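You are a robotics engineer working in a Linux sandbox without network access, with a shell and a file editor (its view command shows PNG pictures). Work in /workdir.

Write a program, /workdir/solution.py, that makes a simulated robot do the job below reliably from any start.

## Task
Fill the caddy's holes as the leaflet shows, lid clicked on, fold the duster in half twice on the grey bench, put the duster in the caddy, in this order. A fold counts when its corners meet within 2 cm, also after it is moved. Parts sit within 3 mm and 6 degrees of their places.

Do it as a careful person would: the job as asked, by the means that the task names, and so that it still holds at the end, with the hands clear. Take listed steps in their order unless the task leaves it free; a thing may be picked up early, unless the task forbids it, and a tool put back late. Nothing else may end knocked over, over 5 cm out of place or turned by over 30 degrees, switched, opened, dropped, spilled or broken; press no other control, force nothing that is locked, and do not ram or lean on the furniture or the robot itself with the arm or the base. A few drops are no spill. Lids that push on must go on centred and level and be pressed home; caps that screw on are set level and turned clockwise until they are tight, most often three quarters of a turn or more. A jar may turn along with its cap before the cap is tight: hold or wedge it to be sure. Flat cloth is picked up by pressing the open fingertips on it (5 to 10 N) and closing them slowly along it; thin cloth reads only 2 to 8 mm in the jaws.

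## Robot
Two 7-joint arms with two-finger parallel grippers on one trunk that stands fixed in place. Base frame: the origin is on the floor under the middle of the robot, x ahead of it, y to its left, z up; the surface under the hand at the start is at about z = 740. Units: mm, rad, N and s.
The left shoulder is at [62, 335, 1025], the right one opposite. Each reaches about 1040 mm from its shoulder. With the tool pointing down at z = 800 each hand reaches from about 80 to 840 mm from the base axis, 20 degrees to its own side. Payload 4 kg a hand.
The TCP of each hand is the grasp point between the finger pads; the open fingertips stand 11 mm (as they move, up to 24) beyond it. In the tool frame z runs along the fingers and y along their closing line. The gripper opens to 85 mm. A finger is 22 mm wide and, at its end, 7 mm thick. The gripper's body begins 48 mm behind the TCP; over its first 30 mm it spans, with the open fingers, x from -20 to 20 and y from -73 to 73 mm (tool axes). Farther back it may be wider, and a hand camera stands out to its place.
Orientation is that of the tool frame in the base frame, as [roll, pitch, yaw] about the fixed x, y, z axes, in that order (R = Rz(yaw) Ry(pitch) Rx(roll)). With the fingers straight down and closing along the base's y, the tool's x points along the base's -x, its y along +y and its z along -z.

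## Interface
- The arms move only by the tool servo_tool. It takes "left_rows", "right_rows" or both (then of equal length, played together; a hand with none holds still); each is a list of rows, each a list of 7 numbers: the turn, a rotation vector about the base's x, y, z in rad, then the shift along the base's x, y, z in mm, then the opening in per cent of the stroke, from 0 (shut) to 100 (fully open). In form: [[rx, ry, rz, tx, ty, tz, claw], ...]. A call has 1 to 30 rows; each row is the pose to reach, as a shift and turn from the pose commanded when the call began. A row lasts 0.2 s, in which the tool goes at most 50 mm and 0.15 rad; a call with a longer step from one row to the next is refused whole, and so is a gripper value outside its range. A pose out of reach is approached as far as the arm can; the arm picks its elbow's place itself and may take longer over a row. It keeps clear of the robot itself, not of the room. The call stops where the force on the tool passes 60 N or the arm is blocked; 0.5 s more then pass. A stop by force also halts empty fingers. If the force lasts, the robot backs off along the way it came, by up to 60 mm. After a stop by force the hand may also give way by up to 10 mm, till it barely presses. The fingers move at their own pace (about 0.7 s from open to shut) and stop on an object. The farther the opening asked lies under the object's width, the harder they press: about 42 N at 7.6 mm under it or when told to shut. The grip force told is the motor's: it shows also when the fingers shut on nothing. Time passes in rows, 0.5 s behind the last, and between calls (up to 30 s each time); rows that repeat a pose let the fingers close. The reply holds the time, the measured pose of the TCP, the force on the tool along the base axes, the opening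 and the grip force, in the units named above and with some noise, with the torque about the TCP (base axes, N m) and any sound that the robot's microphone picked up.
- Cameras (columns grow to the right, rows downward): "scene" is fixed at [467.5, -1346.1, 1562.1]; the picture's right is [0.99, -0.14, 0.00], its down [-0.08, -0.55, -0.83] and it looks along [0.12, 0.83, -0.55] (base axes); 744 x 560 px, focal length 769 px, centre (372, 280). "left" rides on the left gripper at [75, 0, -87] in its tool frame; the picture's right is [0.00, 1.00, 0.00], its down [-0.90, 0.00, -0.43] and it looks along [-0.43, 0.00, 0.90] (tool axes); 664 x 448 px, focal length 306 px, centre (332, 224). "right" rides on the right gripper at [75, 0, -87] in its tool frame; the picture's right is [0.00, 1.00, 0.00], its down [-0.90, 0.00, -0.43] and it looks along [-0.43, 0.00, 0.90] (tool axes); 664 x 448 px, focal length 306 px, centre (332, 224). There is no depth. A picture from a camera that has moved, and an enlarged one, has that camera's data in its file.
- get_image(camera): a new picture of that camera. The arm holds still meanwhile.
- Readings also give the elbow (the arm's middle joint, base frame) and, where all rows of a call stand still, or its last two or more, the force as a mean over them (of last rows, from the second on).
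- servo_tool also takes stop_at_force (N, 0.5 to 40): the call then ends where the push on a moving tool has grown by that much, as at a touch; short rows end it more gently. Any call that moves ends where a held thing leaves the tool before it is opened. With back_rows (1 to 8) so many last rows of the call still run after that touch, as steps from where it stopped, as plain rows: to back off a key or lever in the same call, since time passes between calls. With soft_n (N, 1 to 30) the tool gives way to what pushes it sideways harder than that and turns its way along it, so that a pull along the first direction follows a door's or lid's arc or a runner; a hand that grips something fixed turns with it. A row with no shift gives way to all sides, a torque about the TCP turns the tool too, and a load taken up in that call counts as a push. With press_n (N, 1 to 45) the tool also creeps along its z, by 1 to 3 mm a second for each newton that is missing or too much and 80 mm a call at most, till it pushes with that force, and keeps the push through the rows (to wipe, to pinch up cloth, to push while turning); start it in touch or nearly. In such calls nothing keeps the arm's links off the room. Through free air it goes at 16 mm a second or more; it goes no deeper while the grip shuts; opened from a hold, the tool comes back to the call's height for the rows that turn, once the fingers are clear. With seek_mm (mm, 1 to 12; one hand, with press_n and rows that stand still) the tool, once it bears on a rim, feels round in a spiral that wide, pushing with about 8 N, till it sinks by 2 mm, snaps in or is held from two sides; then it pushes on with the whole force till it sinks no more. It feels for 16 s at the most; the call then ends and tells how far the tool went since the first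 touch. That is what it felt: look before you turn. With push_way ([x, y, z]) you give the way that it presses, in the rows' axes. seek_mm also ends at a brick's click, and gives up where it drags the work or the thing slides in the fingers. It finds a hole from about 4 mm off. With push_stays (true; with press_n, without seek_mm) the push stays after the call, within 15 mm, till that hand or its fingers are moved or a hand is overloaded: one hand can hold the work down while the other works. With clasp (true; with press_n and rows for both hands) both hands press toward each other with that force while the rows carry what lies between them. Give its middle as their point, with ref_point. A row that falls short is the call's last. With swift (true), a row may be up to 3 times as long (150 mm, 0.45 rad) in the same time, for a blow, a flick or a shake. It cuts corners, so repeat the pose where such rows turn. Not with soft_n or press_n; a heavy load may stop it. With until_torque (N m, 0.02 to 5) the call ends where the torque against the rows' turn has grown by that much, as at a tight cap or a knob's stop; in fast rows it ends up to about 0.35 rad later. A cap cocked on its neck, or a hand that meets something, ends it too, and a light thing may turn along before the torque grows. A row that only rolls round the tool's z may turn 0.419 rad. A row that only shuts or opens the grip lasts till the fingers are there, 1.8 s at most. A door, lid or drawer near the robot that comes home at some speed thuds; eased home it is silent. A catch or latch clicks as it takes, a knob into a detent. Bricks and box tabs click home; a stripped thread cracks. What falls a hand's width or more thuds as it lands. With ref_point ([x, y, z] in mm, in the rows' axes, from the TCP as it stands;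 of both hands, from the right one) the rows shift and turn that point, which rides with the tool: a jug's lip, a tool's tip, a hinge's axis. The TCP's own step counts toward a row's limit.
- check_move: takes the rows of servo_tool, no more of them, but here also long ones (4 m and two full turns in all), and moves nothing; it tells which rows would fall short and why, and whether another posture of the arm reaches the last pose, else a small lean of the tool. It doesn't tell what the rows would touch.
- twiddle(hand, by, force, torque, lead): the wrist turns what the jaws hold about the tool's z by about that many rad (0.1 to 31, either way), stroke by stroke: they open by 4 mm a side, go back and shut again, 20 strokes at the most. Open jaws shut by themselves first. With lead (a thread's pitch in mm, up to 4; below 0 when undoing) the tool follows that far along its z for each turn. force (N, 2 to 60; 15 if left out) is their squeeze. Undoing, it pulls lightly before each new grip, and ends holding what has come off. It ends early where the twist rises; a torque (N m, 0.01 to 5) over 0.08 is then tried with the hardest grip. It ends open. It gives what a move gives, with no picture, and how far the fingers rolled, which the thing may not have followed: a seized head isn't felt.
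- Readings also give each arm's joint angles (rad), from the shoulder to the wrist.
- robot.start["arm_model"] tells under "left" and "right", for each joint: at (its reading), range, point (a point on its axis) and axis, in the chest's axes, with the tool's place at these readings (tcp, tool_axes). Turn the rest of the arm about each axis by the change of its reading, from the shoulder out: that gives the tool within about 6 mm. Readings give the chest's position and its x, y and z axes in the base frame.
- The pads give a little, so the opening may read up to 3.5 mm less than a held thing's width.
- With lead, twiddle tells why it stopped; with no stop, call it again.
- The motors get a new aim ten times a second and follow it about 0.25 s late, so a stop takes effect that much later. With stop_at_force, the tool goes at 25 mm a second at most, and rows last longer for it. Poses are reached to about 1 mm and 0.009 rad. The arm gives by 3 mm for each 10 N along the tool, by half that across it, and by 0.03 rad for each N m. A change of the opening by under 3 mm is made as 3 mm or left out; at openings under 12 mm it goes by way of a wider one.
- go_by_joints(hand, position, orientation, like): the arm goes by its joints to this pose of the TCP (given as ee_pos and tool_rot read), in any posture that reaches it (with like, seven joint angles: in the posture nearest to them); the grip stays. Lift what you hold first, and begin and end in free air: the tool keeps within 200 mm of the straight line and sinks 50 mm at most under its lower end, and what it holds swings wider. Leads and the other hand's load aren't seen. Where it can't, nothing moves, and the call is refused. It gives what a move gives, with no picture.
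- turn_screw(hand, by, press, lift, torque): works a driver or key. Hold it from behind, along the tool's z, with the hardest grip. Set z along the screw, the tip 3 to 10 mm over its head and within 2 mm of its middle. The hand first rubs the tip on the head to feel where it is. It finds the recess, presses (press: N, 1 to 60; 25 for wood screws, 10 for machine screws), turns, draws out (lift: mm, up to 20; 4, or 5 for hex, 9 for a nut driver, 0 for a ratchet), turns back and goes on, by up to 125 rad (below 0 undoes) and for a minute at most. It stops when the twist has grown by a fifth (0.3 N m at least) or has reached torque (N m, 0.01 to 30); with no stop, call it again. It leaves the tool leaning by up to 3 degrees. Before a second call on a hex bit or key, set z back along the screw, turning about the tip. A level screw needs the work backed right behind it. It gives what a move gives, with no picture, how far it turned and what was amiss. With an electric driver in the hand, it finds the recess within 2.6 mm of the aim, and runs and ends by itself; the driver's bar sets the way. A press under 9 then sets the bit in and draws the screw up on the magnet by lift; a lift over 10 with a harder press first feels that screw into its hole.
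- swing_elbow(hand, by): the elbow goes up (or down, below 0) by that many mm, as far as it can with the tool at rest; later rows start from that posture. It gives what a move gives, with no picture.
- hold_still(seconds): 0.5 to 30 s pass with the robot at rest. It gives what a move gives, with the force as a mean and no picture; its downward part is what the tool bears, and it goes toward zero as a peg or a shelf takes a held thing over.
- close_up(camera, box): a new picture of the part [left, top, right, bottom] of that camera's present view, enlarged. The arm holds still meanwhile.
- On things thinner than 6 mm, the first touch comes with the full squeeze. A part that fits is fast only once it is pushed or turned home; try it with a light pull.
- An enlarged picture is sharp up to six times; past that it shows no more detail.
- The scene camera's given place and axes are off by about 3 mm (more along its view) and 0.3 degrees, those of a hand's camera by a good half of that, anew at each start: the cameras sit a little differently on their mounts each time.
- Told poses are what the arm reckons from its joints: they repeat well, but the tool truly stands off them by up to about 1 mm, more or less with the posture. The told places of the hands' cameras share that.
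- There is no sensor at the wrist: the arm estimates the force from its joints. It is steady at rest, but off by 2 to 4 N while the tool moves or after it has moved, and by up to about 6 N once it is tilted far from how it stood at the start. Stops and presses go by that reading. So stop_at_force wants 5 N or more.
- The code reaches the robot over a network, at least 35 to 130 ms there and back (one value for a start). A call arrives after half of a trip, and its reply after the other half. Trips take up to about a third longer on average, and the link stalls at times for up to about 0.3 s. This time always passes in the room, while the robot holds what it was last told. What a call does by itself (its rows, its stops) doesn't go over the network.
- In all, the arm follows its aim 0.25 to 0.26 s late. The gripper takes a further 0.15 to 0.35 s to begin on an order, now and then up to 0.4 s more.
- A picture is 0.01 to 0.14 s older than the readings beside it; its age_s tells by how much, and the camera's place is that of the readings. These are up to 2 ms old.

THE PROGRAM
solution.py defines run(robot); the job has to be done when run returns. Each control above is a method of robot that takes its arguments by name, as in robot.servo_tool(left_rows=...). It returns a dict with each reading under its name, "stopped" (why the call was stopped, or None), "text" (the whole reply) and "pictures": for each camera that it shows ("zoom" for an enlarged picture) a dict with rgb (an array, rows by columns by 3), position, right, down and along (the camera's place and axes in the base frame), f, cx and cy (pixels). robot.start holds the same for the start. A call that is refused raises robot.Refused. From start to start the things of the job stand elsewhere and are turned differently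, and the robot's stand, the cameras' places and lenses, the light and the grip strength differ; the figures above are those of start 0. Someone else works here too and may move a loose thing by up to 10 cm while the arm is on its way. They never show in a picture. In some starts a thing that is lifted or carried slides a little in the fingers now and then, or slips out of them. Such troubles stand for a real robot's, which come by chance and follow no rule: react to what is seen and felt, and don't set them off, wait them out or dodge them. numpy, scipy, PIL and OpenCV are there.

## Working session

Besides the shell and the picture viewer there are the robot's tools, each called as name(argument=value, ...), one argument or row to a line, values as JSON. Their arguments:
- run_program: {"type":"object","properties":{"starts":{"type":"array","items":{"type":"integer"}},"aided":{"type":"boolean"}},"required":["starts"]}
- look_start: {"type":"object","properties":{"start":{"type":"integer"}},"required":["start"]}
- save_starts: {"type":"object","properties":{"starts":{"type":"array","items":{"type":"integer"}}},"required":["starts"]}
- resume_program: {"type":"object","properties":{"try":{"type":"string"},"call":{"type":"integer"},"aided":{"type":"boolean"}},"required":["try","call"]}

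Start 0 reads:
clock: 0.0
left_ee_pos: [455.5, 64.6, 1091.0]
left_tool_rot: [3.141, 0.002, 3.142]
left_ft_force: [0.0, 0.0, 0.0]
left_ft_torque: [0.0, 0.0, 0.0]
left_width: 85.2
left_finger_force: 0.1
left_joint angles: [0.353, 0.424, -0.391, 1.208, 0.159, 1.538, 2.424]
left_elbow: [222.2, 275.8, 1409.2]
right_ee_pos: [476.2, -261.6, 1078.6]
right_tool_rot: [3.14, 0.0, -3.14]
right_ft_force: [0.0, 0.0, 0.0]
right_ft_torque: [0.0, 0.0, 0.0]
right_width: 85.2
right_finger_force: 0.0
right_joint angles: [-0.595, 0.543, -1.286, 1.415, 0.518, 1.56, 2.491]
right_elbow: [230.1, -457.0, 1388.2]
chest position: [-0.0, 0.0, 1024.7]
chest axes: [[1.0, -0.0002, 0.0], [0.0002, 1.0, 0.0], [0.0, 0.0, 1.0]]
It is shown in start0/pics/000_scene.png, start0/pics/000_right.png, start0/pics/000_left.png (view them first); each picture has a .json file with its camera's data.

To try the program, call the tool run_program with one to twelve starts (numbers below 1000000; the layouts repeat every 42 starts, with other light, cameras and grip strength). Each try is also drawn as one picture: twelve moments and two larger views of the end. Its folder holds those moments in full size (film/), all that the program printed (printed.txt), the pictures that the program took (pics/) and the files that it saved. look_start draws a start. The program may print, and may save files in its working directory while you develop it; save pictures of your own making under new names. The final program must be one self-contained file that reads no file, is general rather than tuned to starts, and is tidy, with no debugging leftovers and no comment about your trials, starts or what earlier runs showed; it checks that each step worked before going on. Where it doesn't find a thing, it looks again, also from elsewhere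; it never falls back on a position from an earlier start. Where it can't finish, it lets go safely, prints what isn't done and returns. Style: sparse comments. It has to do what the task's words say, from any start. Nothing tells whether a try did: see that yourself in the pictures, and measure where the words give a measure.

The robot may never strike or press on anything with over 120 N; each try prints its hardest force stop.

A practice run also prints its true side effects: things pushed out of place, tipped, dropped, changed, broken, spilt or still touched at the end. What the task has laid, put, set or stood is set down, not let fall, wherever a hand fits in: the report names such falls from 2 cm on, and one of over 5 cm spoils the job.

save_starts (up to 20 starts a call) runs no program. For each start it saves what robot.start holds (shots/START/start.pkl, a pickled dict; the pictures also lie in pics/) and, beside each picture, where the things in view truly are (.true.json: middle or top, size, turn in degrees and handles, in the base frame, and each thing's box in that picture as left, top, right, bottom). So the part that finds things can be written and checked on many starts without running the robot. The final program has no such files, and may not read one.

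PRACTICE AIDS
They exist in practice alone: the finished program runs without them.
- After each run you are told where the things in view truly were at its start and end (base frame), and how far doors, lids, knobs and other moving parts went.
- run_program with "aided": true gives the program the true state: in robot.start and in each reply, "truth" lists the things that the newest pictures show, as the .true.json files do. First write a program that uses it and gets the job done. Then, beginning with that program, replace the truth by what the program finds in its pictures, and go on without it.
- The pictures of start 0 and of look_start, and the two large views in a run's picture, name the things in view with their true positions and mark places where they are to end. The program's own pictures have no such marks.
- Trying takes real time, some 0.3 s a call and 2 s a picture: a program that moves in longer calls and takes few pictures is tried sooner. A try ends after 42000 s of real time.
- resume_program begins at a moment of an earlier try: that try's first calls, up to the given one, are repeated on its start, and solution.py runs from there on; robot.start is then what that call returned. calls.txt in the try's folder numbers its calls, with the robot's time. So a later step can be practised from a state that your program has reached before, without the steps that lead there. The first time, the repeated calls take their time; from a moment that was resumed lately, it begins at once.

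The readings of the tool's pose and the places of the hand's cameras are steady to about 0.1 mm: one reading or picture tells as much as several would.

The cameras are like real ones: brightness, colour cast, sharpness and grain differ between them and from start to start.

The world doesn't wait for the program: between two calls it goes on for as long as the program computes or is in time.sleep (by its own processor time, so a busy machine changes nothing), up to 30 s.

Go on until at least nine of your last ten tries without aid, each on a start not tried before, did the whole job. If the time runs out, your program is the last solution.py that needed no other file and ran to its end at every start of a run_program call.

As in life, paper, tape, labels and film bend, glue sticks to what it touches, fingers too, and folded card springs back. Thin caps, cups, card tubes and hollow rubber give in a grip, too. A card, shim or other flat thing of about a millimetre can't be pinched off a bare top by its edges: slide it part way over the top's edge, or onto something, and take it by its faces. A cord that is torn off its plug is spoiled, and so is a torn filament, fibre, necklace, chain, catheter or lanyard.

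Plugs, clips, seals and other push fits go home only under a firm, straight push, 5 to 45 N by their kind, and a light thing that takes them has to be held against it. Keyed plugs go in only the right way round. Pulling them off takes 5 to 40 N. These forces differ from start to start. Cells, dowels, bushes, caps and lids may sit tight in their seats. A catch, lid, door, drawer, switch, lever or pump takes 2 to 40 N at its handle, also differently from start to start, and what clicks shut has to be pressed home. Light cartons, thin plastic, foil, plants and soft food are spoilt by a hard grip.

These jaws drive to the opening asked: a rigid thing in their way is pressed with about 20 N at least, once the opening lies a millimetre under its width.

```bash
cd /workdir && ls -laR . | head -50 && cat start0/pics/*.json; nproc; free -g; python3 -c "import cv2, scipy, numpy; print(cv2.__version__, scipy.__version__, numpy.__version__)"
```

```text
.:
total 16
drwxr-xr-x  4 agent agent 4096 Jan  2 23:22 .
drwxr-xr-x 22 root  root  4096 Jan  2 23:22 ..
drwxr-xr-x  2 agent agent 4096 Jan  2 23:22 pics
drwxr-xr-x  3 agent agent 4096 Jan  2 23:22 start0

./pics:
total 8
drwxr-xr-x 2 agent agent 4096 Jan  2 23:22 .
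drwxr-xr-x 4 agent agent 4096 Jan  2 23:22 ..

./start0:
total 12
drwxr-xr-x 3 agent agent 4096 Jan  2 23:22 .
drwxr-xr-x 4 agent agent 4096 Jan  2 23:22 ..
drwxr-xr-x 2 agent agent 4096 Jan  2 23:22 pics

./start0/pics:
total 1324
drwxr-xr-x 2 agent agent   4096 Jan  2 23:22 .
drwxr-xr-x 3 agent agent   4096 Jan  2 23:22 ..
-rw-r--r-- 1 agent agent    192 Jan  1  1970 000_left.json
-rw-r--r-- 1 agent agent 417266 Jan  1  1970 000_left.png
-rw-r--r-- 1 agent agent    192 Jan  1  1970 000_right.json
-rw-r--r-- 1 agent agent 358582 Jan  1  1970 000_right.png
-rw-r--r-- 1 agent agent    198 Jan  1  1970 000_scene.json
-rw-r--r-- 1 agent agent 556839 Jan  1  1970 000_scene.png
{"position": [380.1, 64.7, 1178.7], "right": [0.0014, 1.0, -0.001], "down": [0.9015, -0.0008, 0.4329], "along": [0.4329, -0.0015, -0.9015], "f": 306.0, "cx": 332.0, "cy": 224.0, "age_s": 0.11}{"position": [401.3, -261.4, 1165.7], "right": [-0.0003, 1.0, 0.0009], "down": [0.9023, -0.0001, 0.431], "along": [0.431, 0.0009, -0.9023], "f": 306.0, "cx": 332.0, "cy": 224.0, "age_s": 0.11}{"position": [467.5, -1346.1, 1562.1], "right": [0.9895, -0.1449, 0.0], "down": [-0.0799, -0.5456, -0.8343], "along": [0.1208, 0.8255, -0.5514], "f": 769.3, "cx": 372.0, "cy": 280.0, "age_s": 0.112}2
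               total        used        free      shared  buff/cache   available
Mem:               3           0           3           0           0           3
Swap:              0           0           0
4.12.0 1.16.1 2.3.5
```

View /workdir/start0/pics/000_scene.png

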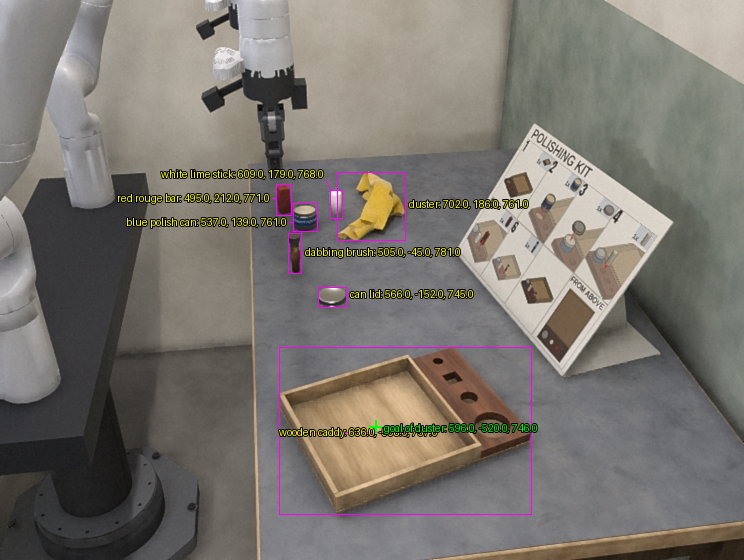

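View /workdir/start0/pics/000_right.png

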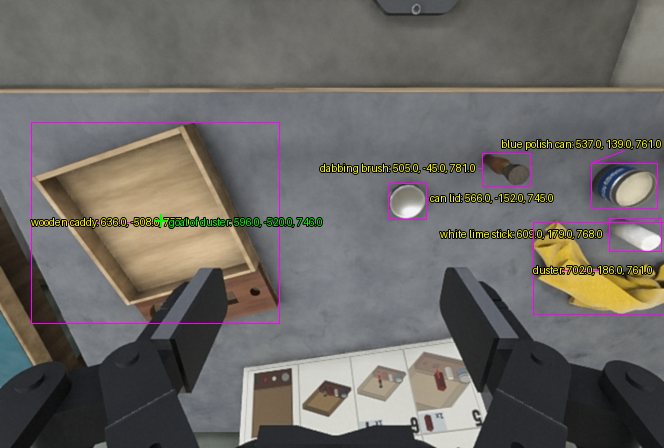

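View /workdir/start0/pics/000_left.png

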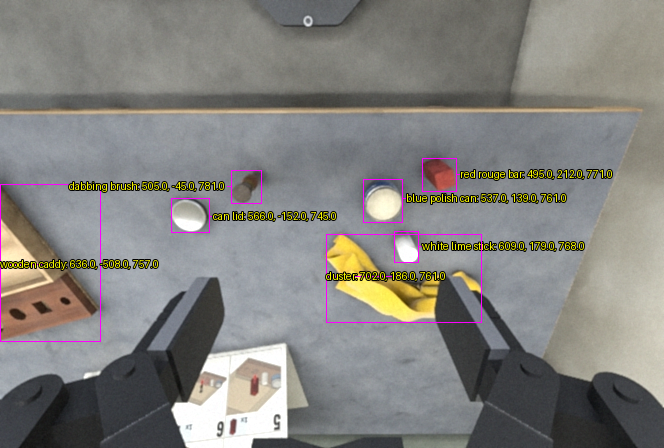

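save_starts(
  starts=[0,1,2,3,4,5,6,7,8,9,10,11,12,13,14,15,16,17,18,19],
)

```text
shots/0: start.pkl, pics/000_scene.true.json, pics/000_right.true.json, pics/000_left.true.json
shots/1: start.pkl, pics/000_scene.true.json, pics/000_right.true.json, pics/000_left.true.json
shots/2: start.pkl, pics/000_scene.true.json, pics/000_right.true.json, pics/000_left.true.json
shots/3: start.pkl, pics/000_scene.true.json, pics/000_right.true.json, pics/000_left.true.json
shots/4: start.pkl, pics/000_scene.true.json, pics/000_right.true.json, pics/000_left.true.json
shots/5: start.pkl, pics/000_scene.true.json, pics/000_right.true.json, pics/000_left.true.json
shots/6: start.pkl, pics/000_scene.true.json, pics/000_right.true.json, pics/000_left.true.json
shots/7: start.pkl, pics/000_scene.true.json, pics/000_right.true.json, pics/000_left.true.json
shots/8: start.pkl, pics/000_scene.true.json, pics/000_right.true.json, pics/000_left.true.json
shots/9: start.pkl, pics/000_scene.true.json, pics/000_right.true.json, pics/000_left.true.json
shots/10: start.pkl, pics/000_scene.true.json, pics/000_right.true.json, pics/000_left.true.json
shots/11: start.pkl, pics/000_scene.true.json, pics/000_right.true.json, pics/000_left.true.json
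shots/12: start.pkl, pics/000_scene.true.json, pics/000_right.true.json, pics/000_left.true.json
shots/13: start.pkl, pics/000_scene.true.json, pics/000_right.true.json, pics/000_left.true.json
shots/14: start.pkl, pics/000_scene.true.json, pics/000_right.true.json, pics/000_left.true.json
shots/15: start.pkl, pics/000_scene.true.json, pics/000_right.true.json, pics/000_left.true.json
shots/16: start.pkl, pics/000_scene.true.json, pics/000_right.true.json, pics/000_left.true.json
shots/17: start.pkl, pics/000_scene.true.json, pics/000_right.true.json, pics/000_left.true.json
shots/18: start.pkl, pics/000_scene.true.json, pics/000_right.true.json, pics/000_left.true.json
shots/19: start.pkl, pics/000_scene.true.json, pics/000_right.true.json, pics/000_left.true.json
```

look_start(
  start=1,
)

```text
clock: 0.0
left_ee_pos: [524.2, 142.4, 998.5]
left_tool_rot: [3.142, 0.0, 3.14]
left_ft_force: [0.0, 0.0, 0.0]
left_ft_torque: [0.0, 0.0, 0.0]
left_width: 85.3
left_finger_force: 0.1
left_joint angles: [0.0, 0.579, -0.665, 1.344, 0.354, 1.337, 2.477]
left_elbow: [286.8, 336.8, 1379.1]
right_ee_pos: [479.7, -254.9, 998.1]
right_tool_rot: [3.142, 0.0, -3.141]
right_ft_force: [0.0, 0.0, 0.0]
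right_ft_torque: [0.0, 0.0, 0.0]
right_width: 85.3
right_finger_force: 0.0
right_joint angles: [-0.443, 0.48, -0.929, 1.6, 0.398, 1.264, 2.587]
right_elbow: [227.9, -417.9, 1399.9]
chest position: [-0.0, 0.0, 1024.8]
chest axes: [[1.0, 0.0, 0.0], [0.0, 1.0, 0.0], [0.0, 0.0, 1.0]]
pictures: runs/002_start1/pics/000_scene.png, runs/002_start1/pics/000_right.png, runs/002_start1/pics/000_left.png
```

save_starts(
  starts=[20,21,22,23,24,25,26,27,28,29,30,31,32,33,34,35,36,37,38,39],
)

```text
shots/20: start.pkl, pics/000_scene.true.json, pics/000_right.true.json, pics/000_left.true.json
shots/21: start.pkl, pics/000_scene.true.json, pics/000_right.true.json, pics/000_left.true.json
shots/22: start.pkl, pics/000_scene.true.json, pics/000_right.true.json, pics/000_left.true.json
shots/23: start.pkl, pics/000_scene.true.json, pics/000_right.true.json, pics/000_left.true.json
shots/24: start.pkl, pics/000_scene.true.json, pics/000_right.true.json, pics/000_left.true.json
shots/25: start.pkl, pics/000_scene.true.json, pics/000_right.true.json, pics/000_left.true.json
shots/26: start.pkl, pics/000_scene.true.json, pics/000_right.true.json, pics/000_left.true.json
shots/27: start.pkl, pics/000_scene.true.json, pics/000_right.true.json, pics/000_left.true.json
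shots/28: start.pkl, pics/000_scene.true.json, pics/000_right.true.json, pics/000_left.true.json
shots/29: start.pkl, pics/000_scene.true.json, pics/000_right.true.json, pics/000_left.true.json
shots/30: start.pkl, pics/000_scene.true.json, pics/000_right.true.json, pics/000_left.true.json
shots/31: start.pkl, pics/000_scene.true.json, pics/000_right.true.json, pics/000_left.true.json
shots/32: start.pkl, pics/000_scene.true.json, pics/000_right.true.json, pics/000_left.true.json
shots/33: start.pkl, pics/000_scene.true.json, pics/000_right.true.json, pics/000_left.true.json
shots/34: start.pkl, pics/000_scene.true.json, pics/000_right.true.json, pics/000_left.true.json
shots/35: start.pkl, pics/000_scene.true.json, pics/000_right.true.json, pics/000_left.true.json
shots/36: start.pkl, pics/000_scene.true.json, pics/000_right.true.json, pics/000_left.true.json
shots/37: start.pkl, pics/000_scene.true.json, pics/000_right.true.json, pics/000_left.true.json
shots/38: start.pkl, pics/000_scene.true.json, pics/000_right.true.json, pics/000_left.true.json
shots/39: start.pkl, pics/000_scene.true.json, pics/000_right.true.json, pics/000_left.true.json
```

```bash
cd /workdir && cat shots/0/pics/000_scene.true.json; echo; cat shots/1/pics/000_scene.true.json; echo; ls shots/0 shots/0/pics; python3 -c "
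import pickle
d=pickle.load(open('shots/0/start.pkl','rb'))
for k,v in d.items():
    if k!='pictures': print(k, repr(v))
for k,v in d['pictures'].items(): print(k, {a:(b if a!='rgb' else (b.shape,b.dtype)) for a,b in v.items()})
"
```

```text
{"time_s": 0.0, "things": [{"name": "wooden caddy", "centre": [636.0, -508.0, 757.0], "size": [226.0, 310.0, 34.0], "yaw": 107.0, "tilt": 0, "foot_top_z": [740.0, 774.0], "box": [279, 347, 531, 514]}, {"name": "blue polish can", "centre": [537.0, 139.0, 761.0], "size": [52.0, 52.0, 42.0], "yaw": -89.0, "tilt": 0, "foot_top_z": [740.0, 782.0], "box": [293, 203, 317, 231]}, {"name": "white lime stick", "centre": [609.0, 179.0, 768.0], "size": [26.0, 26.0, 56.0], "yaw": -94.0, "tilt": 0, "foot_top_z": [740.0, 796.0], "box": [330, 190, 342, 218]}, {"name": "red rouge bar", "centre": [495.0, 212.0, 771.0], "size": [24.0, 24.0, 62.0], "yaw": 20.0, "tilt": 0, "foot_top_z": [740.0, 802.0], "box": [276, 184, 291, 215]}, {"name": "dabbing brush", "centre": [505.0, -45.0, 781.0], "size": [22.0, 22.0, 83.0], "yaw": -101.0, "tilt": 0, "foot_top_z": [740.0, 823.0], "box": [288, 233, 301, 273]}, {"name": "can lid", "centre": [566.0, -152.0, 745.0], "size": [54.0, 54.0, 11.0], "yaw": 11.0, "tilt": 0, "foot_top_z": [740.0, 751.0], "box": [318, 287, 346, 307]}, {"name": "duster", "centre": [702.0, 186.0, 761.0], "corners": [[728.0, 324.0, 741.0], [697.0, 315.0, 760.0], [601.0, 81.0, 744.0], [698.0, 72.0, 754.0]], "top_z": 809.0, "own_corners": [[737.0, 286.0, 741.0], [699.0, 215.0, 740.0], [616.0, 69.0, 741.0], [686.0, 90.0, 760.0]], "lies_open": 0.21, "box": [337, 172, 405, 240]}, {"name": "grey bench", "top": [775.0, -130.0, 740.0], "size": [1220.0, 700.0], "yaw": -90.0}, {"name": "caddy", "top": [596.0, -520.0, 746.0], "size": [210.0, 210.0], "yaw":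 107.0}]}
{"time_s": 0.0, "things": [{"name": "wooden caddy", "centre": [483.0, -292.0, 757.0], "size": [226.0, 310.0, 34.0], "yaw": -150.0, "tilt": 0, "foot_top_z": [740.0, 774.0], "box": [236, 320, 546, 543]}, {"name": "blue polish can", "centre": [358.0, 429.0, 761.0], "size": [52.0, 52.0, 42.0], "yaw": 18.0, "tilt": 0, "foot_top_z": [740.0, 782.0], "box": [109, 168, 142, 202]}, {"name": "white lime stick", "centre": [307.0, -53.0, 768.0], "size": [26.0, 26.0, 56.0], "yaw": 26.0, "tilt": 0, "foot_top_z": [740.0, 796.0], "box": [175, 320, 200, 364]}, {"name": "red rouge bar", "centre": [380.0, 207.0, 771.0], "size": [24.0, 24.0, 62.0], "yaw": 18.0, "tilt": 0, "foot_top_z": [740.0, 802.0], "box": [163, 214, 189, 256]}, {"name": "dabbing brush", "centre": [380.0, 87.0, 781.0], "size": [22.0, 22.0, 83.0], "yaw": -98.0, "tilt": 0, "foot_top_z": [740.0, 823.0], "box": [190, 240, 211, 291]}, {"name": "can lid", "centre": [354.0, 290.0, 745.0], "size": [54.0, 54.0, 11.0], "yaw": 33.0, "tilt": 0, "foot_top_z": [740.0, 751.0], "box": [131, 218, 164, 240]}, {"name": "duster", "centre": [529.0, 172.0, 762.0], "corners": [[520.0, 21.0, 741.0], [531.0, 289.0, 774.0], [482.0, 273.0, 783.0], [486.0, 31.0, 741.0]], "top_z": 806.0, "own_corners": [[542.0, 270.0, 741.0], [531.0, 191.0, 740.0], [505.0, 30.0, 741.0], [575.0, 129.0, 741.0]], "lies_open": 0.21, "box": [220, 185, 319, 285]}, {"name": "grey bench", "top": [575.0, -130.0, 740.0], "size": [1220.0, 700.0], "yaw": -90.0}, {"name": "caddy", "top": [504.0, -328.0, 746.0], "size": [210.0, 210.0], "yaw": -150.0}, {"name": "leaflet", "centre": [790.0, -214.0, 873.0], "size": [420.0, 193.0, 265.0], "yaw": -90.0, "tilt": 0, "foot_top_z": [740.0, 1005.0], "box": [411, 85, 739, 426]}]}
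shots/0:
pics
start.pkl

shots/0/pics:
000_left.json
000_left.png
000_left.true.json
000_right.json
000_right.png
000_right.true.json
000_scene.json
000_scene.png
000_scene.true.json
stopped None
text 'clock: 0.0\nleft_ee_pos: [455.5, 64.6, 1091.0]\nleft_tool_rot: [3.141, 0.002, 3.142]\nleft_ft_force: [0.0, 0.0, 0.0]\nleft_ft_torque: [0.0, 0.0, 0.0]\nleft_width: 85.2\nleft_finger_force: 0.1\nleft_joint angles: [0.353, 0.424, -0.391, 1.208, 0.159, 1.538, 2.424]\nleft_elbow: [222.2, 275.8, 1409.2]\nright_ee_pos: [476.2, -261.6, 1078.6]\nright_tool_rot: [3.14, 0.0, -3.14]\nright_ft_force: [0.0, 0.0, 0.0]\nright_ft_torque: [0.0, 0.0, 0.0]\nright_width: 85.2\nright_finger_force: 0.0\nright_joint angles: [-0.595, 0.543, -1.286, 1.415, 0.518, 1.56, 2.491]\nright_elbow: [230.1, -457.0, 1388.2]\nchest position: [-0.0, 0.0, 1024.7]\nchest axes: [[1.0, -0.0002, 0.0], [0.0002, 1.0, 0.0], [0.0, 0.0, 1.0]]'
clock 0.0
left_ee_pos [455.5, 64.6, 1091.0]
left_tool_rot [3.141, 0.002, 3.142]
left_ft_force [0.0, 0.0, 0.0]
left_ft_torque [0.0, 0.0, 0.0]
left_width 85.2
left_finger_force 0.1
left_joint angles [0.353, 0.424, -0.391, 1.208, 0.159, 1.538, 2.424]
left_elbow [222.2, 275.8, 1409.2]
right_ee_pos [476.2, -261.6, 1078.6]
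right_tool_rot [3.14, 0.0, -3.14]
right_ft_force [0.0, 0.0, 0.0]
right_ft_torque [0.0, 0.0, 0.0]
right_width 85.2
right_finger_force 0.0
right_joint angles [-0.595, 0.543, -1.286, 1.415, 0.518, 1.56, 2.491]
right_elbow [230.1, -457.0, 1388.2]
chest position [-0.0, 0.0, 1024.7]
chest axes [[1.0, -0.0002, 0.0], [0.0002, 1.0, 0.0], [0.0, 0.0, 1.0]]
arm_model {'left': {'at': [0.35291, 0.42394, -0.39078, 1.20724, 0.15813, 1.53746, 2.42479], 'range': [[-3.05433, 3.05433], [-2.19911, 2.19911], [-3.05433, 3.05433], [0.03491, 2.53073], [-3.05433, 3.05433], [-2.04204, 2.04204], [-3.05433, 3.05433]], 'point': [[60.0, 330.0, -128.4], [61.9, 335.0, 0.0], [145.3, 311.1, 191.7], [222.4, 276.4, 384.5], [375.3, 134.7, 378.9], [455.0, 65.0, 375.6], [455.2, 64.8, 208.2]], 'axis': [[0.0, 0.0, -1.0], [0.3457, 0.9384, 0.0], [0.3861, -0.1422, 0.9114], [0.6454, 0.7476, -0.1567], [0.7533, -0.6569, -0.0314], [0.6572, 0.7537, 0.0007], [0.0019, -0.0007, -1.0]], 'slides': [False, False, False, False, False, False, False], 'tcp': [455.4, 64.7, 66.1], 'tool_axes': [[-1.0, 0.0004, -0.0019], [0.0004, 1.0, -0.0007], [0.0019, -0.0007, -1.0]]}, 'right': {'at': [-0.59516, 0.54315, -1.28631, 1.41529, 0.51801, 1.55963, 2.49024], 'range': [[-3.05433, 3.05433], [-2.19911, 2.19911], [-3.05433, 3.05433], [0.03491, 2.53073], [-3.05433, 3.05433], [-2.04204, 2.04204], [-3.05433, 3.05433]], 'point': [[60.0, -330.0, -128.4], [57.0, -334.5, 0.0], [143.4, -400.7, 180.1], [230.1, -457.2, 363.4], [392.4, -326.3, 364.3], [476.5, -261.8, 363.2], [476.3, -261.5, 195.7]], 'axis': [[0.0, 0.0, 1.0], [0.5607, 0.828, 0.0], [-0.428, 0.2898, -0.8561], [-0.523, 0.6931, 0.4961], [-0.7945, -0.6072, 0.0107], [-0.6072, 0.7945, 0.0011], [0.0003, -0.0011, 1.0]], 'slides': [False, False, False, False, False, False, False], 'tcp': [476.3, -261.3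, 53.7], 'tool_axes': [[-1.0, -0.0012, 0.0003], [-0.0012, 1.0, 0.0011], [-0.0003, 0.0011, -1.0]]}}
scene {'position': array([  467.5, -1346.1,  1562.1]), 'right': array([ 0.9895, -0.1449,  0.    ]), 'down': array([-0.0799, -0.5456, -0.8343]), 'along': array([ 0.1208,  0.8255, -0.5514]), 'f': 769.3, 'cx': 372.0, 'cy': 280.0, 'age_s': 0.112, 'rgb': ((560, 744, 3), dtype('uint8'))}
right {'position': array([ 401.3, -261.4, 1165.7]), 'right': array([-3.e-04,  1.e+00,  9.e-04]), 'down': array([ 9.023e-01, -1.000e-04,  4.310e-01]), 'along': array([ 4.310e-01,  9.000e-04, -9.023e-01]), 'f': 306.0, 'cx': 332.0, 'cy': 224.0, 'age_s': 0.11, 'rgb': ((448, 664, 3), dtype('uint8'))}
left {'position': array([ 380.1,   64.7, 1178.7]), 'right': array([ 0.0014,  1.    , -0.001 ]), 'down': array([ 9.015e-01, -8.000e-04,  4.329e-01]), 'along': array([ 0.4329, -0.0015, -0.9015]), 'f': 306.0, 'cx': 332.0, 'cy': 224.0, 'age_s': 0.11, 'rgb': ((448, 664, 3), dtype('uint8'))}
```

save_starts(
  starts=[40,41,42,43,44,84],
)

```text
shots/40: start.pkl, pics/000_scene.true.json, pics/000_right.true.json, pics/000_left.true.json
shots/41: start.pkl, pics/000_scene.true.json, pics/000_right.true.json, pics/000_left.true.json
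shots/42: start.pkl, pics/000_scene.true.json, pics/000_right.true.json, pics/000_left.true.json
shots/43: start.pkl, pics/000_scene.true.json, pics/000_right.true.json, pics/000_left.true.json
shots/44: start.pkl, pics/000_scene.true.json, pics/000_right.true.json, pics/000_left.true.json
shots/84: start.pkl, pics/000_scene.true.json, pics/000_right.true.json, pics/000_left.true.json
```

```bash
cd /workdir && mkdir -p dev tmp && cat > dev/mont.py <<'E'
import sys
from PIL import Image, ImageDraw
def mont(files, out, cols=3, w=None, labels=None):
    ims=[Image.open(f).convert('RGB') if isinstance(f,str) else Image.fromarray(f) for f in files]
    if w: ims=[i.resize((w,int(i.height*w/i.width)),Image.LANCZOS) for i in ims]
    W=max(i.width for i in ims);H=max(i.height for i in ims)
    rows=(len(ims)+cols-1)//cols
    M=Image.new('RGB',(W*cols,H*rows))
    for k,i in enumerate(ims):
        M.paste(i,(W*(k%cols),H*(k//cols)))
        l=labels[k] if labels else (files[k][-40:] if isinstance(files[k],str) else str(k))
        ImageDraw.Draw(M).text((W*(k%cols)+3,H*(k//cols)+3),l,fill=(255,0,255))
    M.save(out)
if __name__=='__main__':
    mont(sys.argv[4:],sys.argv[1],int(sys.argv[2]),int(sys.argv[3]) or None)
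E
python3 dev/mont.py tmp/m.png 4 500 $(for i in $(seq 0 11); do echo shots/$i/pics/000_scene.png; done)
python3 - <<'E'
import json
for s in range(40):
    T={}
    for c in ['scene','left','right']:
        for t in json.load(open(f'shots/{s}/pics/000_{c}.true.json'))['things']: T[t['name']]=t
    out=[]
    for n,t in T.items():
        c=t.get('centre',t.get('top'))
        out.append(f"{n.split()[-1][:5]}{'W' if n.startswith('wooden') else ''}({c[0]:.0f},{c[1]:.0f}"+(f",{t['yaw']:.0f}" if n in('caddy','leaflet','grey bench') else '')+')')
    print(s,' '.join(out))
    sz={n:(t.get('size'),t.get('foot_top_z'),t.get('tilt')) for n,t in T.items()}
    if s<3: print(sz)
E
```

```text
0 caddyW(636,-508) can(537,139) stick(609,179) bar(495,212) brush(505,-45) lid(566,-152) duste(702,186) bench(775,-130,-90) caddy(596,-520,107)
{'wooden caddy': ([226.0, 310.0, 34.0], [740.0, 774.0], 0), 'blue polish can': ([52.0, 52.0, 42.0], [740.0, 782.0], 0), 'white lime stick': ([26.0, 26.0, 56.0], [740.0, 796.0], 0), 'red rouge bar': ([24.0, 24.0, 62.0], [740.0, 802.0], 0), 'dabbing brush': ([22.0, 22.0, 83.0], [740.0, 823.0], 0), 'can lid': ([54.0, 54.0, 11.0], [740.0, 751.0], 0), 'duster': (None, None, None), 'grey bench': ([1220.0, 700.0], None, None), 'caddy': ([210.0, 210.0], None, None)}
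1 caddyW(483,-292) can(358,429) stick(307,-53) bar(380,207) brush(380,87) lid(354,290) duste(529,172) bench(575,-130,-90) caddy(504,-328,-150) leafl(790,-214,-90)
{'wooden caddy': ([226.0, 310.0, 34.0], [740.0, 774.0], 0), 'blue polish can': ([52.0, 52.0, 42.0], [740.0, 782.0], 0), 'white lime stick': ([26.0, 26.0, 56.0], [740.0, 796.0], 0), 'red rouge bar': ([24.0, 24.0, 62.0], [740.0, 802.0], 0), 'dabbing brush': ([22.0, 22.0, 83.0], [740.0, 823.0], 0), 'can lid': ([54.0, 54.0, 11.0], [740.0, 751.0], 0), 'duster': (None, None, None), 'grey bench': ([1220.0, 700.0], None, None), 'caddy': ([210.0, 210.0], None, None), 'leaflet': ([420.0, 193.0, 265.0], [740.0, 1005.0], 0)}
2 caddyW(628,-341) can(524,-48) stick(684,277) bar(575,357) brush(646,-140) lid(688,94) duste(768,284) bench(825,-30,-90) caddy(629,-383,-178)
{'wooden caddy': ([226.0, 310.0, 34.0], [740.0, 774.0], 0), 'blue polish can': ([52.0, 52.0, 42.0], [740.0, 782.0], 0), 'white lime stick': ([26.0, 26.0, 56.0], [740.0, 796.0], 0), 'red rouge bar': ([24.0, 24.0, 62.0], [740.0, 802.0], 0), 'dabbing brush': ([22.0, 22.0, 83.0], [740.0, 823.0], 0), 'can lid': ([54.0, 54.0, 11.0], [740.0, 751.0], 0), 'duster': (None, None, None), 'grey bench': ([1220.0, 700.0], None, None), 'caddy': ([210.0, 210.0], None, None)}
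3 caddyW(450,-322) can(492,36) stick(416,9) bar(379,295) brush(316,66) lid(271,341) duste(559,255) bench(575,-80,-90) caddy(488,-303,-63) leafl(801,1,-90)
4 caddyW(634,-503) can(481,-99) stick(486,37) bar(405,-40) brush(422,-107) lid(472,186) duste(658,51) bench(725,-180,-90) caddy(674,-516,-108) leafl(853,-110,-94)
5 caddyW(559,-523) can(435,-126) stick(447,-248) bar(406,65) brush(371,-206) lid(479,-22) duste(637,156) bench(675,-180,-90) caddy(546,-562,161)
6 caddyW(544,-472) can(639,-86) stick(558,-36) bar(445,159) brush(457,225) lid(477,288) duste(643,153) bench(675,-130,-90) caddy(572,-504,-138)
7 caddyW(493,-414) can(334,116) stick(461,-137) bar(380,276) brush(376,-99) lid(369,415) duste(570,264) bench(625,-30,-90) caddy(505,-454,-164) leafl(838,-156,-81)
8 caddyW(673,-374) can(559,162) stick(607,-133) bar(453,275) brush(571,250) lid(460,192) duste(729,212) bench(775,-80,-90) caddy(673,-416,-180)
9 caddyW(483,-251) can(348,57) stick(497,-37) bar(359,214) brush(322,408) lid(352,298) duste(532,301) bench(575,-30,-90) caddy(525,-249,-87) leafl(817,-118,-91)
10 caddyW(654,-453) can(428,384) stick(541,-124) bar(452,267) brush(408,97) lid(499,81) duste(650,277) bench(675,-30,-90) caddy(612,-450,87) leafl(837,-86,-77)
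11 caddyW(623,-336) can(489,292) stick(608,70) bar(627,180) brush(608,-61) lid(528,115) duste(718,151) bench(775,-130,-90) caddy(643,-373,-152)
12 caddyW(506,-410) can(457,-204) stick(524,-107) bar(450,48) brush(466,-106) lid(442,174) duste(612,96) bench(625,-180,-90) caddy(547,-403,-80)
13 caddyW(542,-440) can(554,-23) stick(631,-215) bar(515,222) brush(598,-130) lid(455,336) duste(690,265) bench(725,-80,-90) caddy(547,-481,-173)
14 caddyW(673,-300) can(566,12) stick(529,218) bar(537,144) brush(505,410) lid(606,344) duste(758,218) bench(775,-30,-90) caddy(694,-264,-29)
15 caddyW(711,-285) can(606,177) stick(623,297) bar(525,38) brush(618,101) lid(792,-13) duste(773,145) bench(825,-130,-90) caddy(671,-297,107)
16 caddyW(566,-431) can(686,-219) stick(539,-215) bar(455,84) brush(474,-45) lid(477,266) duste(556,157) bench(675,-130,-90) caddy(524,-429,87)
17 caddyW(595,-285) can(519,440) stick(376,152) bar(368,205) brush(515,1) lid(448,311) duste(644,241) bench(675,-30,-90) caddy(593,-327,177)
18 caddyW(540,-494) can(394,-135) stick(549,-147) bar(270,267) brush(490,-75) lid(410,236) duste(508,274) bench(575,-80,-90) caddy(500,-508,109) leafl(786,-67,-84)
19 caddyW(520,-506) can(433,112) stick(423,-211) bar(438,229) brush(331,-218) lid(344,232) duste(497,106) bench(625,-130,-90) caddy(491,-476,44) leafl(823,-42,-99)
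20 caddyW(638,-248) can(571,301) stick(444,-249) bar(466,-28) brush(399,73) lid(470,69) duste(672,145) bench(725,-130,-90) caddy(648,-207,-13)
21 caddyW(560,-427) can(440,119) stick(455,-145) bar(416,-15) brush(384,-122) lid(436,245) duste(651,141) bench(675,-180,-90) caddy(583,-462,-147)
22 caddyW(648,-244) can(436,-24) stick(500,312) bar(617,547) brush(553,90) lid(531,485) duste(647,411) bench(725,70,-90) caddy(640,-285,169) leafl(866,181,-98)
23 caddyW(579,-395) can(425,250) stick(438,174) bar(493,386) brush(381,-241) lid(485,-103) duste(598,232) bench(675,-130,-90) caddy(575,-437,175)
24 caddyW(606,-165) can(503,173) stick(637,44) bar(403,431) brush(473,107) lid(541,413) duste(673,290) bench(725,20,-90) caddy(601,-123,7)
25 caddyW(655,-485) can(566,-110) stick(713,-191) bar(514,14) brush(473,-47) lid(588,99) duste(746,137) bench(775,-180,-90) caddy(626,-515,136)
26 caddyW(656,-497) can(482,422) stick(414,66) bar(525,193) brush(629,-212) lid(573,-86) duste(642,245) bench(725,-130,-90) caddy(658,-455,-2) leafl(858,-71,-72)
27 caddyW(567,-391) can(581,-82) stick(455,-79) bar(360,333) brush(396,-3) lid(407,258) duste(564,295) bench(675,-80,-90) caddy(531,-411,120) leafl(806,22,-88)
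28 caddyW(608,-470) can(506,-127) stick(482,-231) bar(478,-10) brush(720,-246) lid(480,74) duste(709,193) bench(725,-130,-90) caddy(578,-499,133)
29 caddyW(512,-475) can(410,270) stick(367,-131) bar(380,129) brush(371,-18) lid(441,-221) duste(606,173) bench(625,-180,-90) caddy(492,-439,29) leafl(817,-178,-89)
30 caddyW(592,-447) can(618,-1) stick(565,-140) bar(465,362) brush(441,-33) lid(502,204) duste(689,238) bench(725,-80,-90) caddy(604,-487,-162)
31 caddyW(543,-253) can(403,465) stick(424,-7) bar(343,193) brush(384,259) lid(344,324) duste(596,313) bench(625,-30,-90) caddy(522,-289,149)
32 caddyW(521,-392) can(595,-2) stick(425,355) bar(426,190) brush(549,-153) lid(429,60) duste(551,322) bench(625,-30,-90) caddy(517,-351,5) leafl(846,-138,-84)
33 caddyW(681,-348) can(727,16) stick(579,333) bar(582,438) brush(749,-136) lid(528,145) duste(735,197) bench(825,-30,-90) caddy(647,-323,53)
34 caddyW(551,-511) can(458,25) stick(528,-170) bar(423,269) brush(503,187) lid(606,-126) duste(653,225) bench(675,-130,-90) caddy(577,-544,-141) leafl(806,-61,-78)
35 caddyW(668,-505) can(633,-83) stick(692,-202) bar(559,122) brush(600,239) lid(503,365) duste(718,202) bench(775,-130,-90) caddy(676,-547,-169) leafl(867,-53,-99)
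36 caddyW(602,183) can(483,890) stick(364,531) bar(418,550) brush(444,453) lid(380,361) duste(615,596) bench(675,320,-90) caddy(560,178,97)
37 caddyW(591,-404) can(413,112) stick(571,-47) bar(487,253) brush(502,-180) lid(437,441) duste(621,235) bench(675,-80,-90) caddy(603,-364,-18)
38 caddyW(623,-317) can(474,314) stick(577,-39) bar(388,-57) brush(573,-94) lid(460,516) duste(603,314) bench(675,-30,-90) caddy(626,-359,-175)
39 caddyW(499,-478) can(417,-125) stick(308,132) bar(374,300) brush(461,2) lid(283,-113) duste(464,259) bench(575,-80,-90) caddy(541,-486,-100) leafl(775,-102,-96)
```

View /workdir/tmp/m.png

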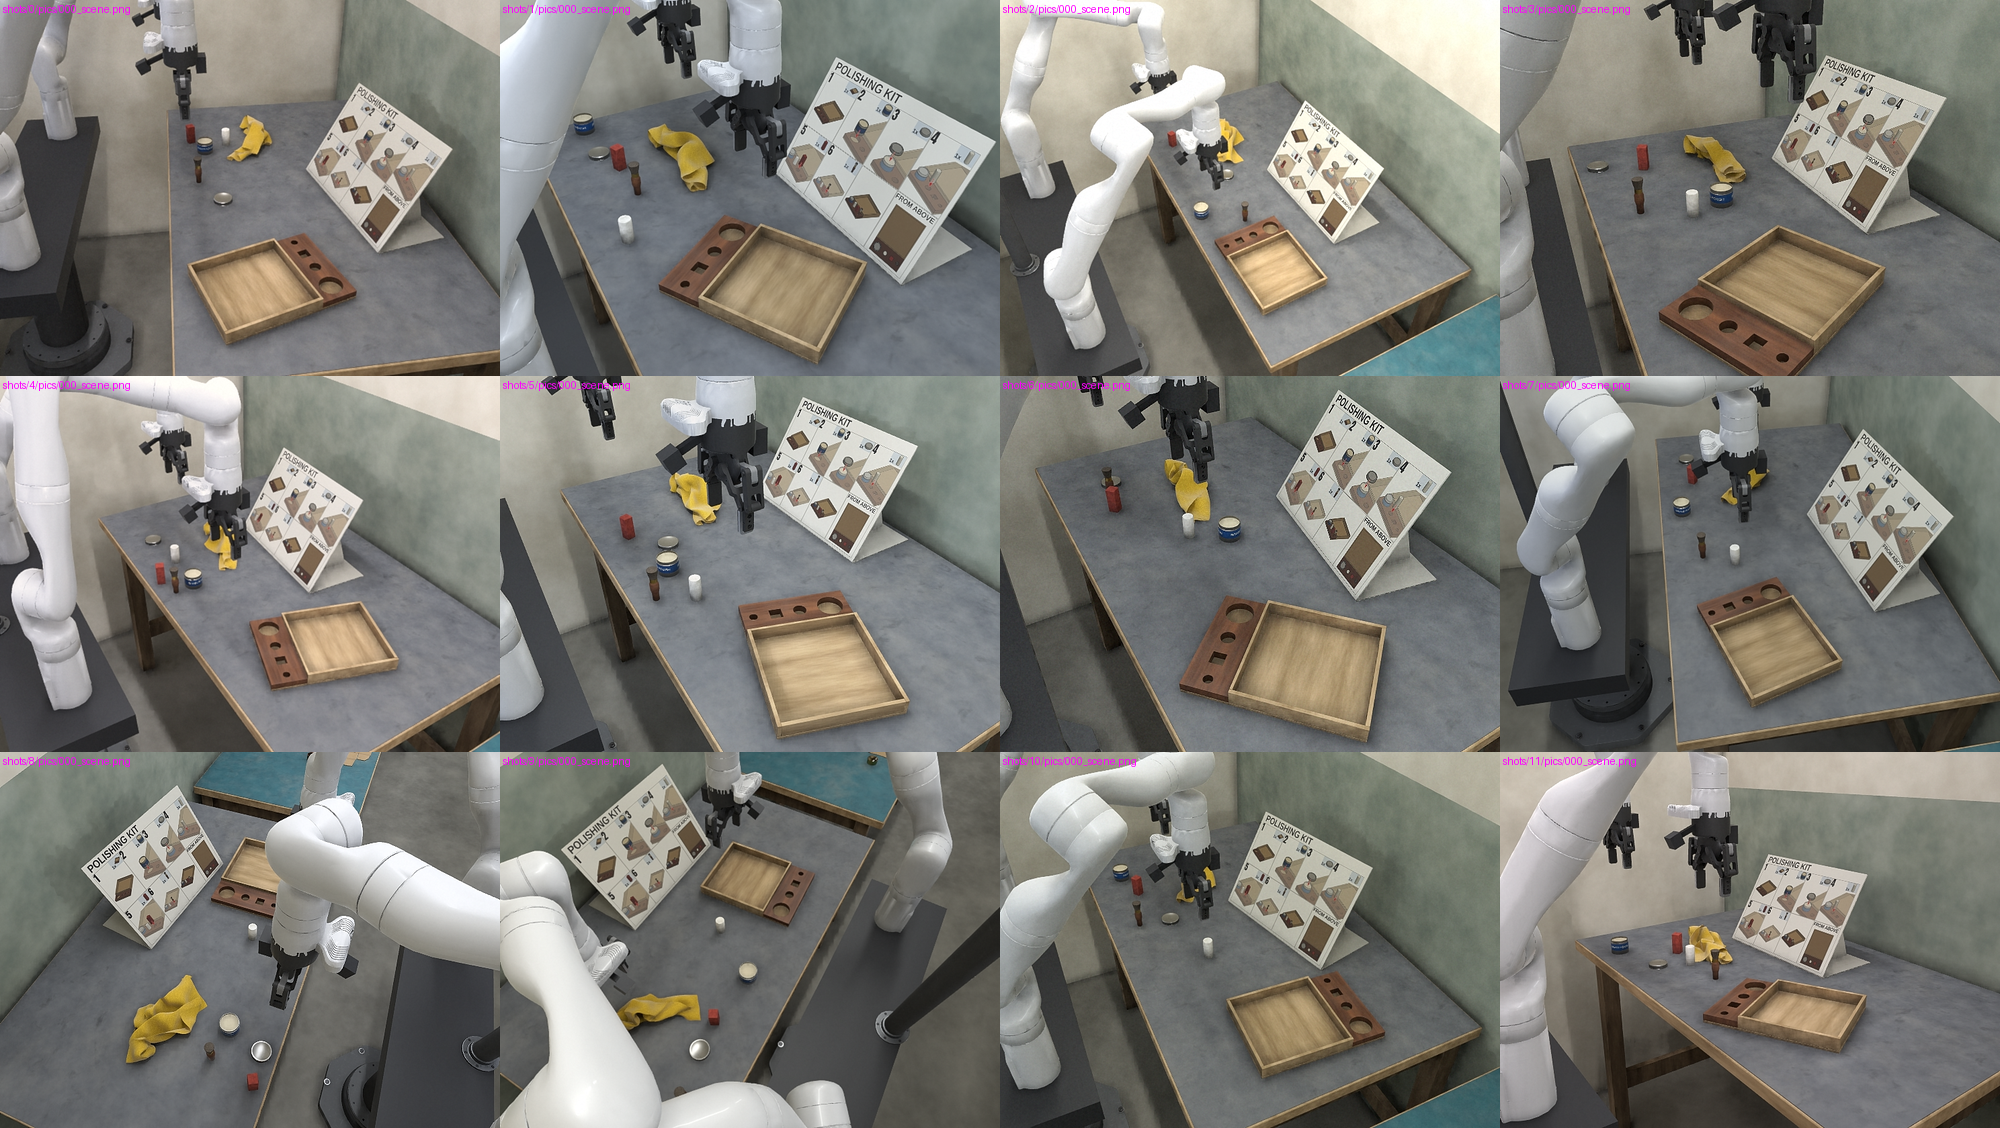

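```bash
cd /workdir && cat > solution.py <<'E'
import numpy as np, time, os
def run(robot):
    print(os.getcwd(), os.cpu_count(), dir(robot))
    for b in ([411,85,739,426],[440,90,600,230],[540,130,700,270],[590,170,744,310],[405,180,565,320],[480,240,640,380],[540,290,700,430]):
        t=time.time()
        r=robot.close_up(camera='scene',box=b)
        print(time.time()-t, r['text'], {k:(v if k!='rgb' else v.shape) for k,v in r['pictures']['zoom'].items()})
    for b in ([100,160,225,260],[150,230,275,370],[210,180,330,290],[230,310,400,470]):
        r=robot.close_up(camera='scene',box=b)
    t=time.time()
    r=robot.servo_tool(left_rows=[[0,0,0,-10*i,0,0,100] for i in range(1,11)])
    print(time.time()-t,r['text'], r.keys(), r['pictures'].keys())
    t=time.time()
    r=robot.get_image(camera='left')
    print(time.time()-t,r['text'], r.keys(), r['pictures'].keys())
    print(r.get('truth'))
E
```

```text
(no output)
```

run_program(
  starts=[1],
  aided=true,
)

```text
start 1: the program ran to its end; ended at 4 s after 13 calls; force stops 0; side effects: none; picture: runs/005_start1/film.png
truly, at the start (base frame, mm): wooden caddy middle [483.0, -292.0, 757.0], turned -150.0 degrees; blue polish can middle [358.0, 429.0, 761.0], turned 18.0 degrees; white lime stick middle [307.0, -53.0, 768.0], turned 26.0 degrees; red rouge bar middle [380.0, 207.0, 771.0], turned 18.0 degrees; dabbing brush middle [380.0, 87.0, 781.0], turned -98.0 degrees; can lid middle [354.0, 290.0, 745.0], turned 33.0 degrees; duster middle [529.0, 172.0, 762.0], its own corners [[542.0, 270.0, 741.0], [531.0, 191.0, 740.0], [505.0, 30.0, 741.0], [575.0, 129.0, 741.0]], 21% lying open; grey bench top [575.0, -130.0, 740.0], turned -90.0 degrees; caddy top [504.0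, -328.0, 746.0], turned -150.0 degrees; leaflet middle [790.0, -214.0, 873.0], turned -90.0 degrees
truly, at the end (base frame, mm): wooden caddy middle [483.0, -292.0, 757.0], turned -150.0 degrees; blue polish can middle [358.0, 429.0, 761.0], turned 18.0 degrees; white lime stick middle [307.0, -53.0, 768.0], turned 26.0 degrees; red rouge bar middle [380.0, 207.0, 771.0], turned 18.0 degrees; dabbing brush middle [380.0, 87.0, 781.0], turned -98.0 degrees; can lid middle [354.0, 290.0, 745.0], turned 33.0 degrees; duster middle [529.0, 172.0, 762.0], its own corners [[542.0, 270.0, 741.0], [531.0, 191.0, 740.0], [505.0, 30.0, 741.0], [575.0, 129.0, 741.0]], 21% lying open; grey bench top [575.0, -130.0, 740.0], turned -90.0 degrees; caddy top [504.0, -328.0, 746.0], turned -150.0 degrees; leaflet middle [790.0, -214.0, 873.0], turned -90.0 degrees
0.2, 345.0, 1417.9]
right_ee_pos: [479.7, -254.9, 998.1]
right_tool_rot: [3.142, -0.002, -3.141]
right_ft_force: [0.0, 0.0, 0.0]
right_ft_torque: [0.0, 0.0, 0.0]
right_width: 85.3
right_finger_force: 0.2
right_joint angles: [-0.443, 0.48, -0.929, 1.6, 0.398, 1.264, 2.587]
right_elbow: [227.9, -417.9, 1399.9]
left joints allow a turn about the tool's z of: [1.571, -5.934]
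chest position: [-0.0, 0.0, 1024.8]
chest axes: [[1.0, 0.0, 0.0], [0.0, 1.0, 0.0], [0.0, 0.0, 1.0]] dict_keys(['stopped', 'text', 'clock', 'left_ee_pos', 'left_tool_rot', 'left_ft_force', 'left_ft_torque', 'left_width', 'left_finger_force', 'left_joint angles', 'left_elbow', 'right_ee_pos', 'right_tool_rot', 'right_ft_force', 'right_ft_torque', 'right_width', 'right_finger_force', 'right_joint angles', 'right_elbow', "left joints allow a turn about the tool's z of", 'chest position', 'chest axes', 'truth', 'pictures']) dict_keys([])
0.42647576332092285 taken dict_keys(['stopped', 'text', 'taken', 'truth', 'pictures']) dict_keys(['left'])
[{'name': 'wooden caddy', 'centre': [483.0, -292.0, 757.0], 'size': [226.0, 310.0, 34.0], 'yaw': -150.0, 'tilt': 0, 'foot_top_z': [740.0, 774.0]}, {'name': 'blue polish can', 'centre': [358.0, 429.0, 761.0], 'size': [52.0, 52.0, 42.0], 'yaw': 18.0, 'tilt': 0, 'foot_top_z': [740.0, 782.0]}, {'name': 'white lime stick', 'centre': [307.0, -53.0, 768.0], 'size': [26.0, 26.0, 56.0], 'yaw': 26.0, 'tilt': 0, 'foot_top_z': [740.0, 796.0]}, {'name': 'red rouge bar', 'centre': [380.0, 207.0, 771.0], 'size': [24.0, 24.0, 62.0], 'yaw': 18.0, 'tilt': 0, 'foot_top_z': [740.0, 802.0]}, {'name': 'dabbing brush', 'centre': [380.0, 87.0, 781.0], 'size': [22.0, 22.0, 83.0], 'yaw': -98.0, 'tilt': 0, 'foot_top_z': [740.0, 823.0]}, {'name': 'can lid', 'centre': [354.0, 290.0, 745.0], 'size': [54.0, 54.0, 11.0], 'yaw': 33.0, 'tilt': 0, 'foot_top_z': [740.0, 751.0]}, {'name': 'duster', 'centre': [529.0, 172.0, 762.0], 'corners': [[520.0, 21.0, 741.0], [531.0, 289.0, 774.0], [482.0, 273.0, 783.0], [486.0, 31.0, 741.0]], 'top_z': 806.0, 'own_corners': [[542.0, 270.0, 741.0], [531.0, 191.0, 740.0], [505.0, 30.0, 741.0], [575.0, 129.0, 741.0]], 'lies_open': 0.21},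 {'name': 'grey bench', 'top': [575.0, -130.0, 740.0], 'size': [1220.0, 700.0], 'yaw': -90.0}, {'name': 'caddy', 'top': [504.0, -328.0, 746.0], 'size': [210.0, 210.0], 'yaw': -150.0}, {'name': 'leaflet', 'centre': [790.0, -214.0, 873.0], 'size': [420.0, 193.0, 265.0], 'yaw': -90.0, 'tilt': 0, 'foot_top_z': [740.0, 1005.0]}]
```

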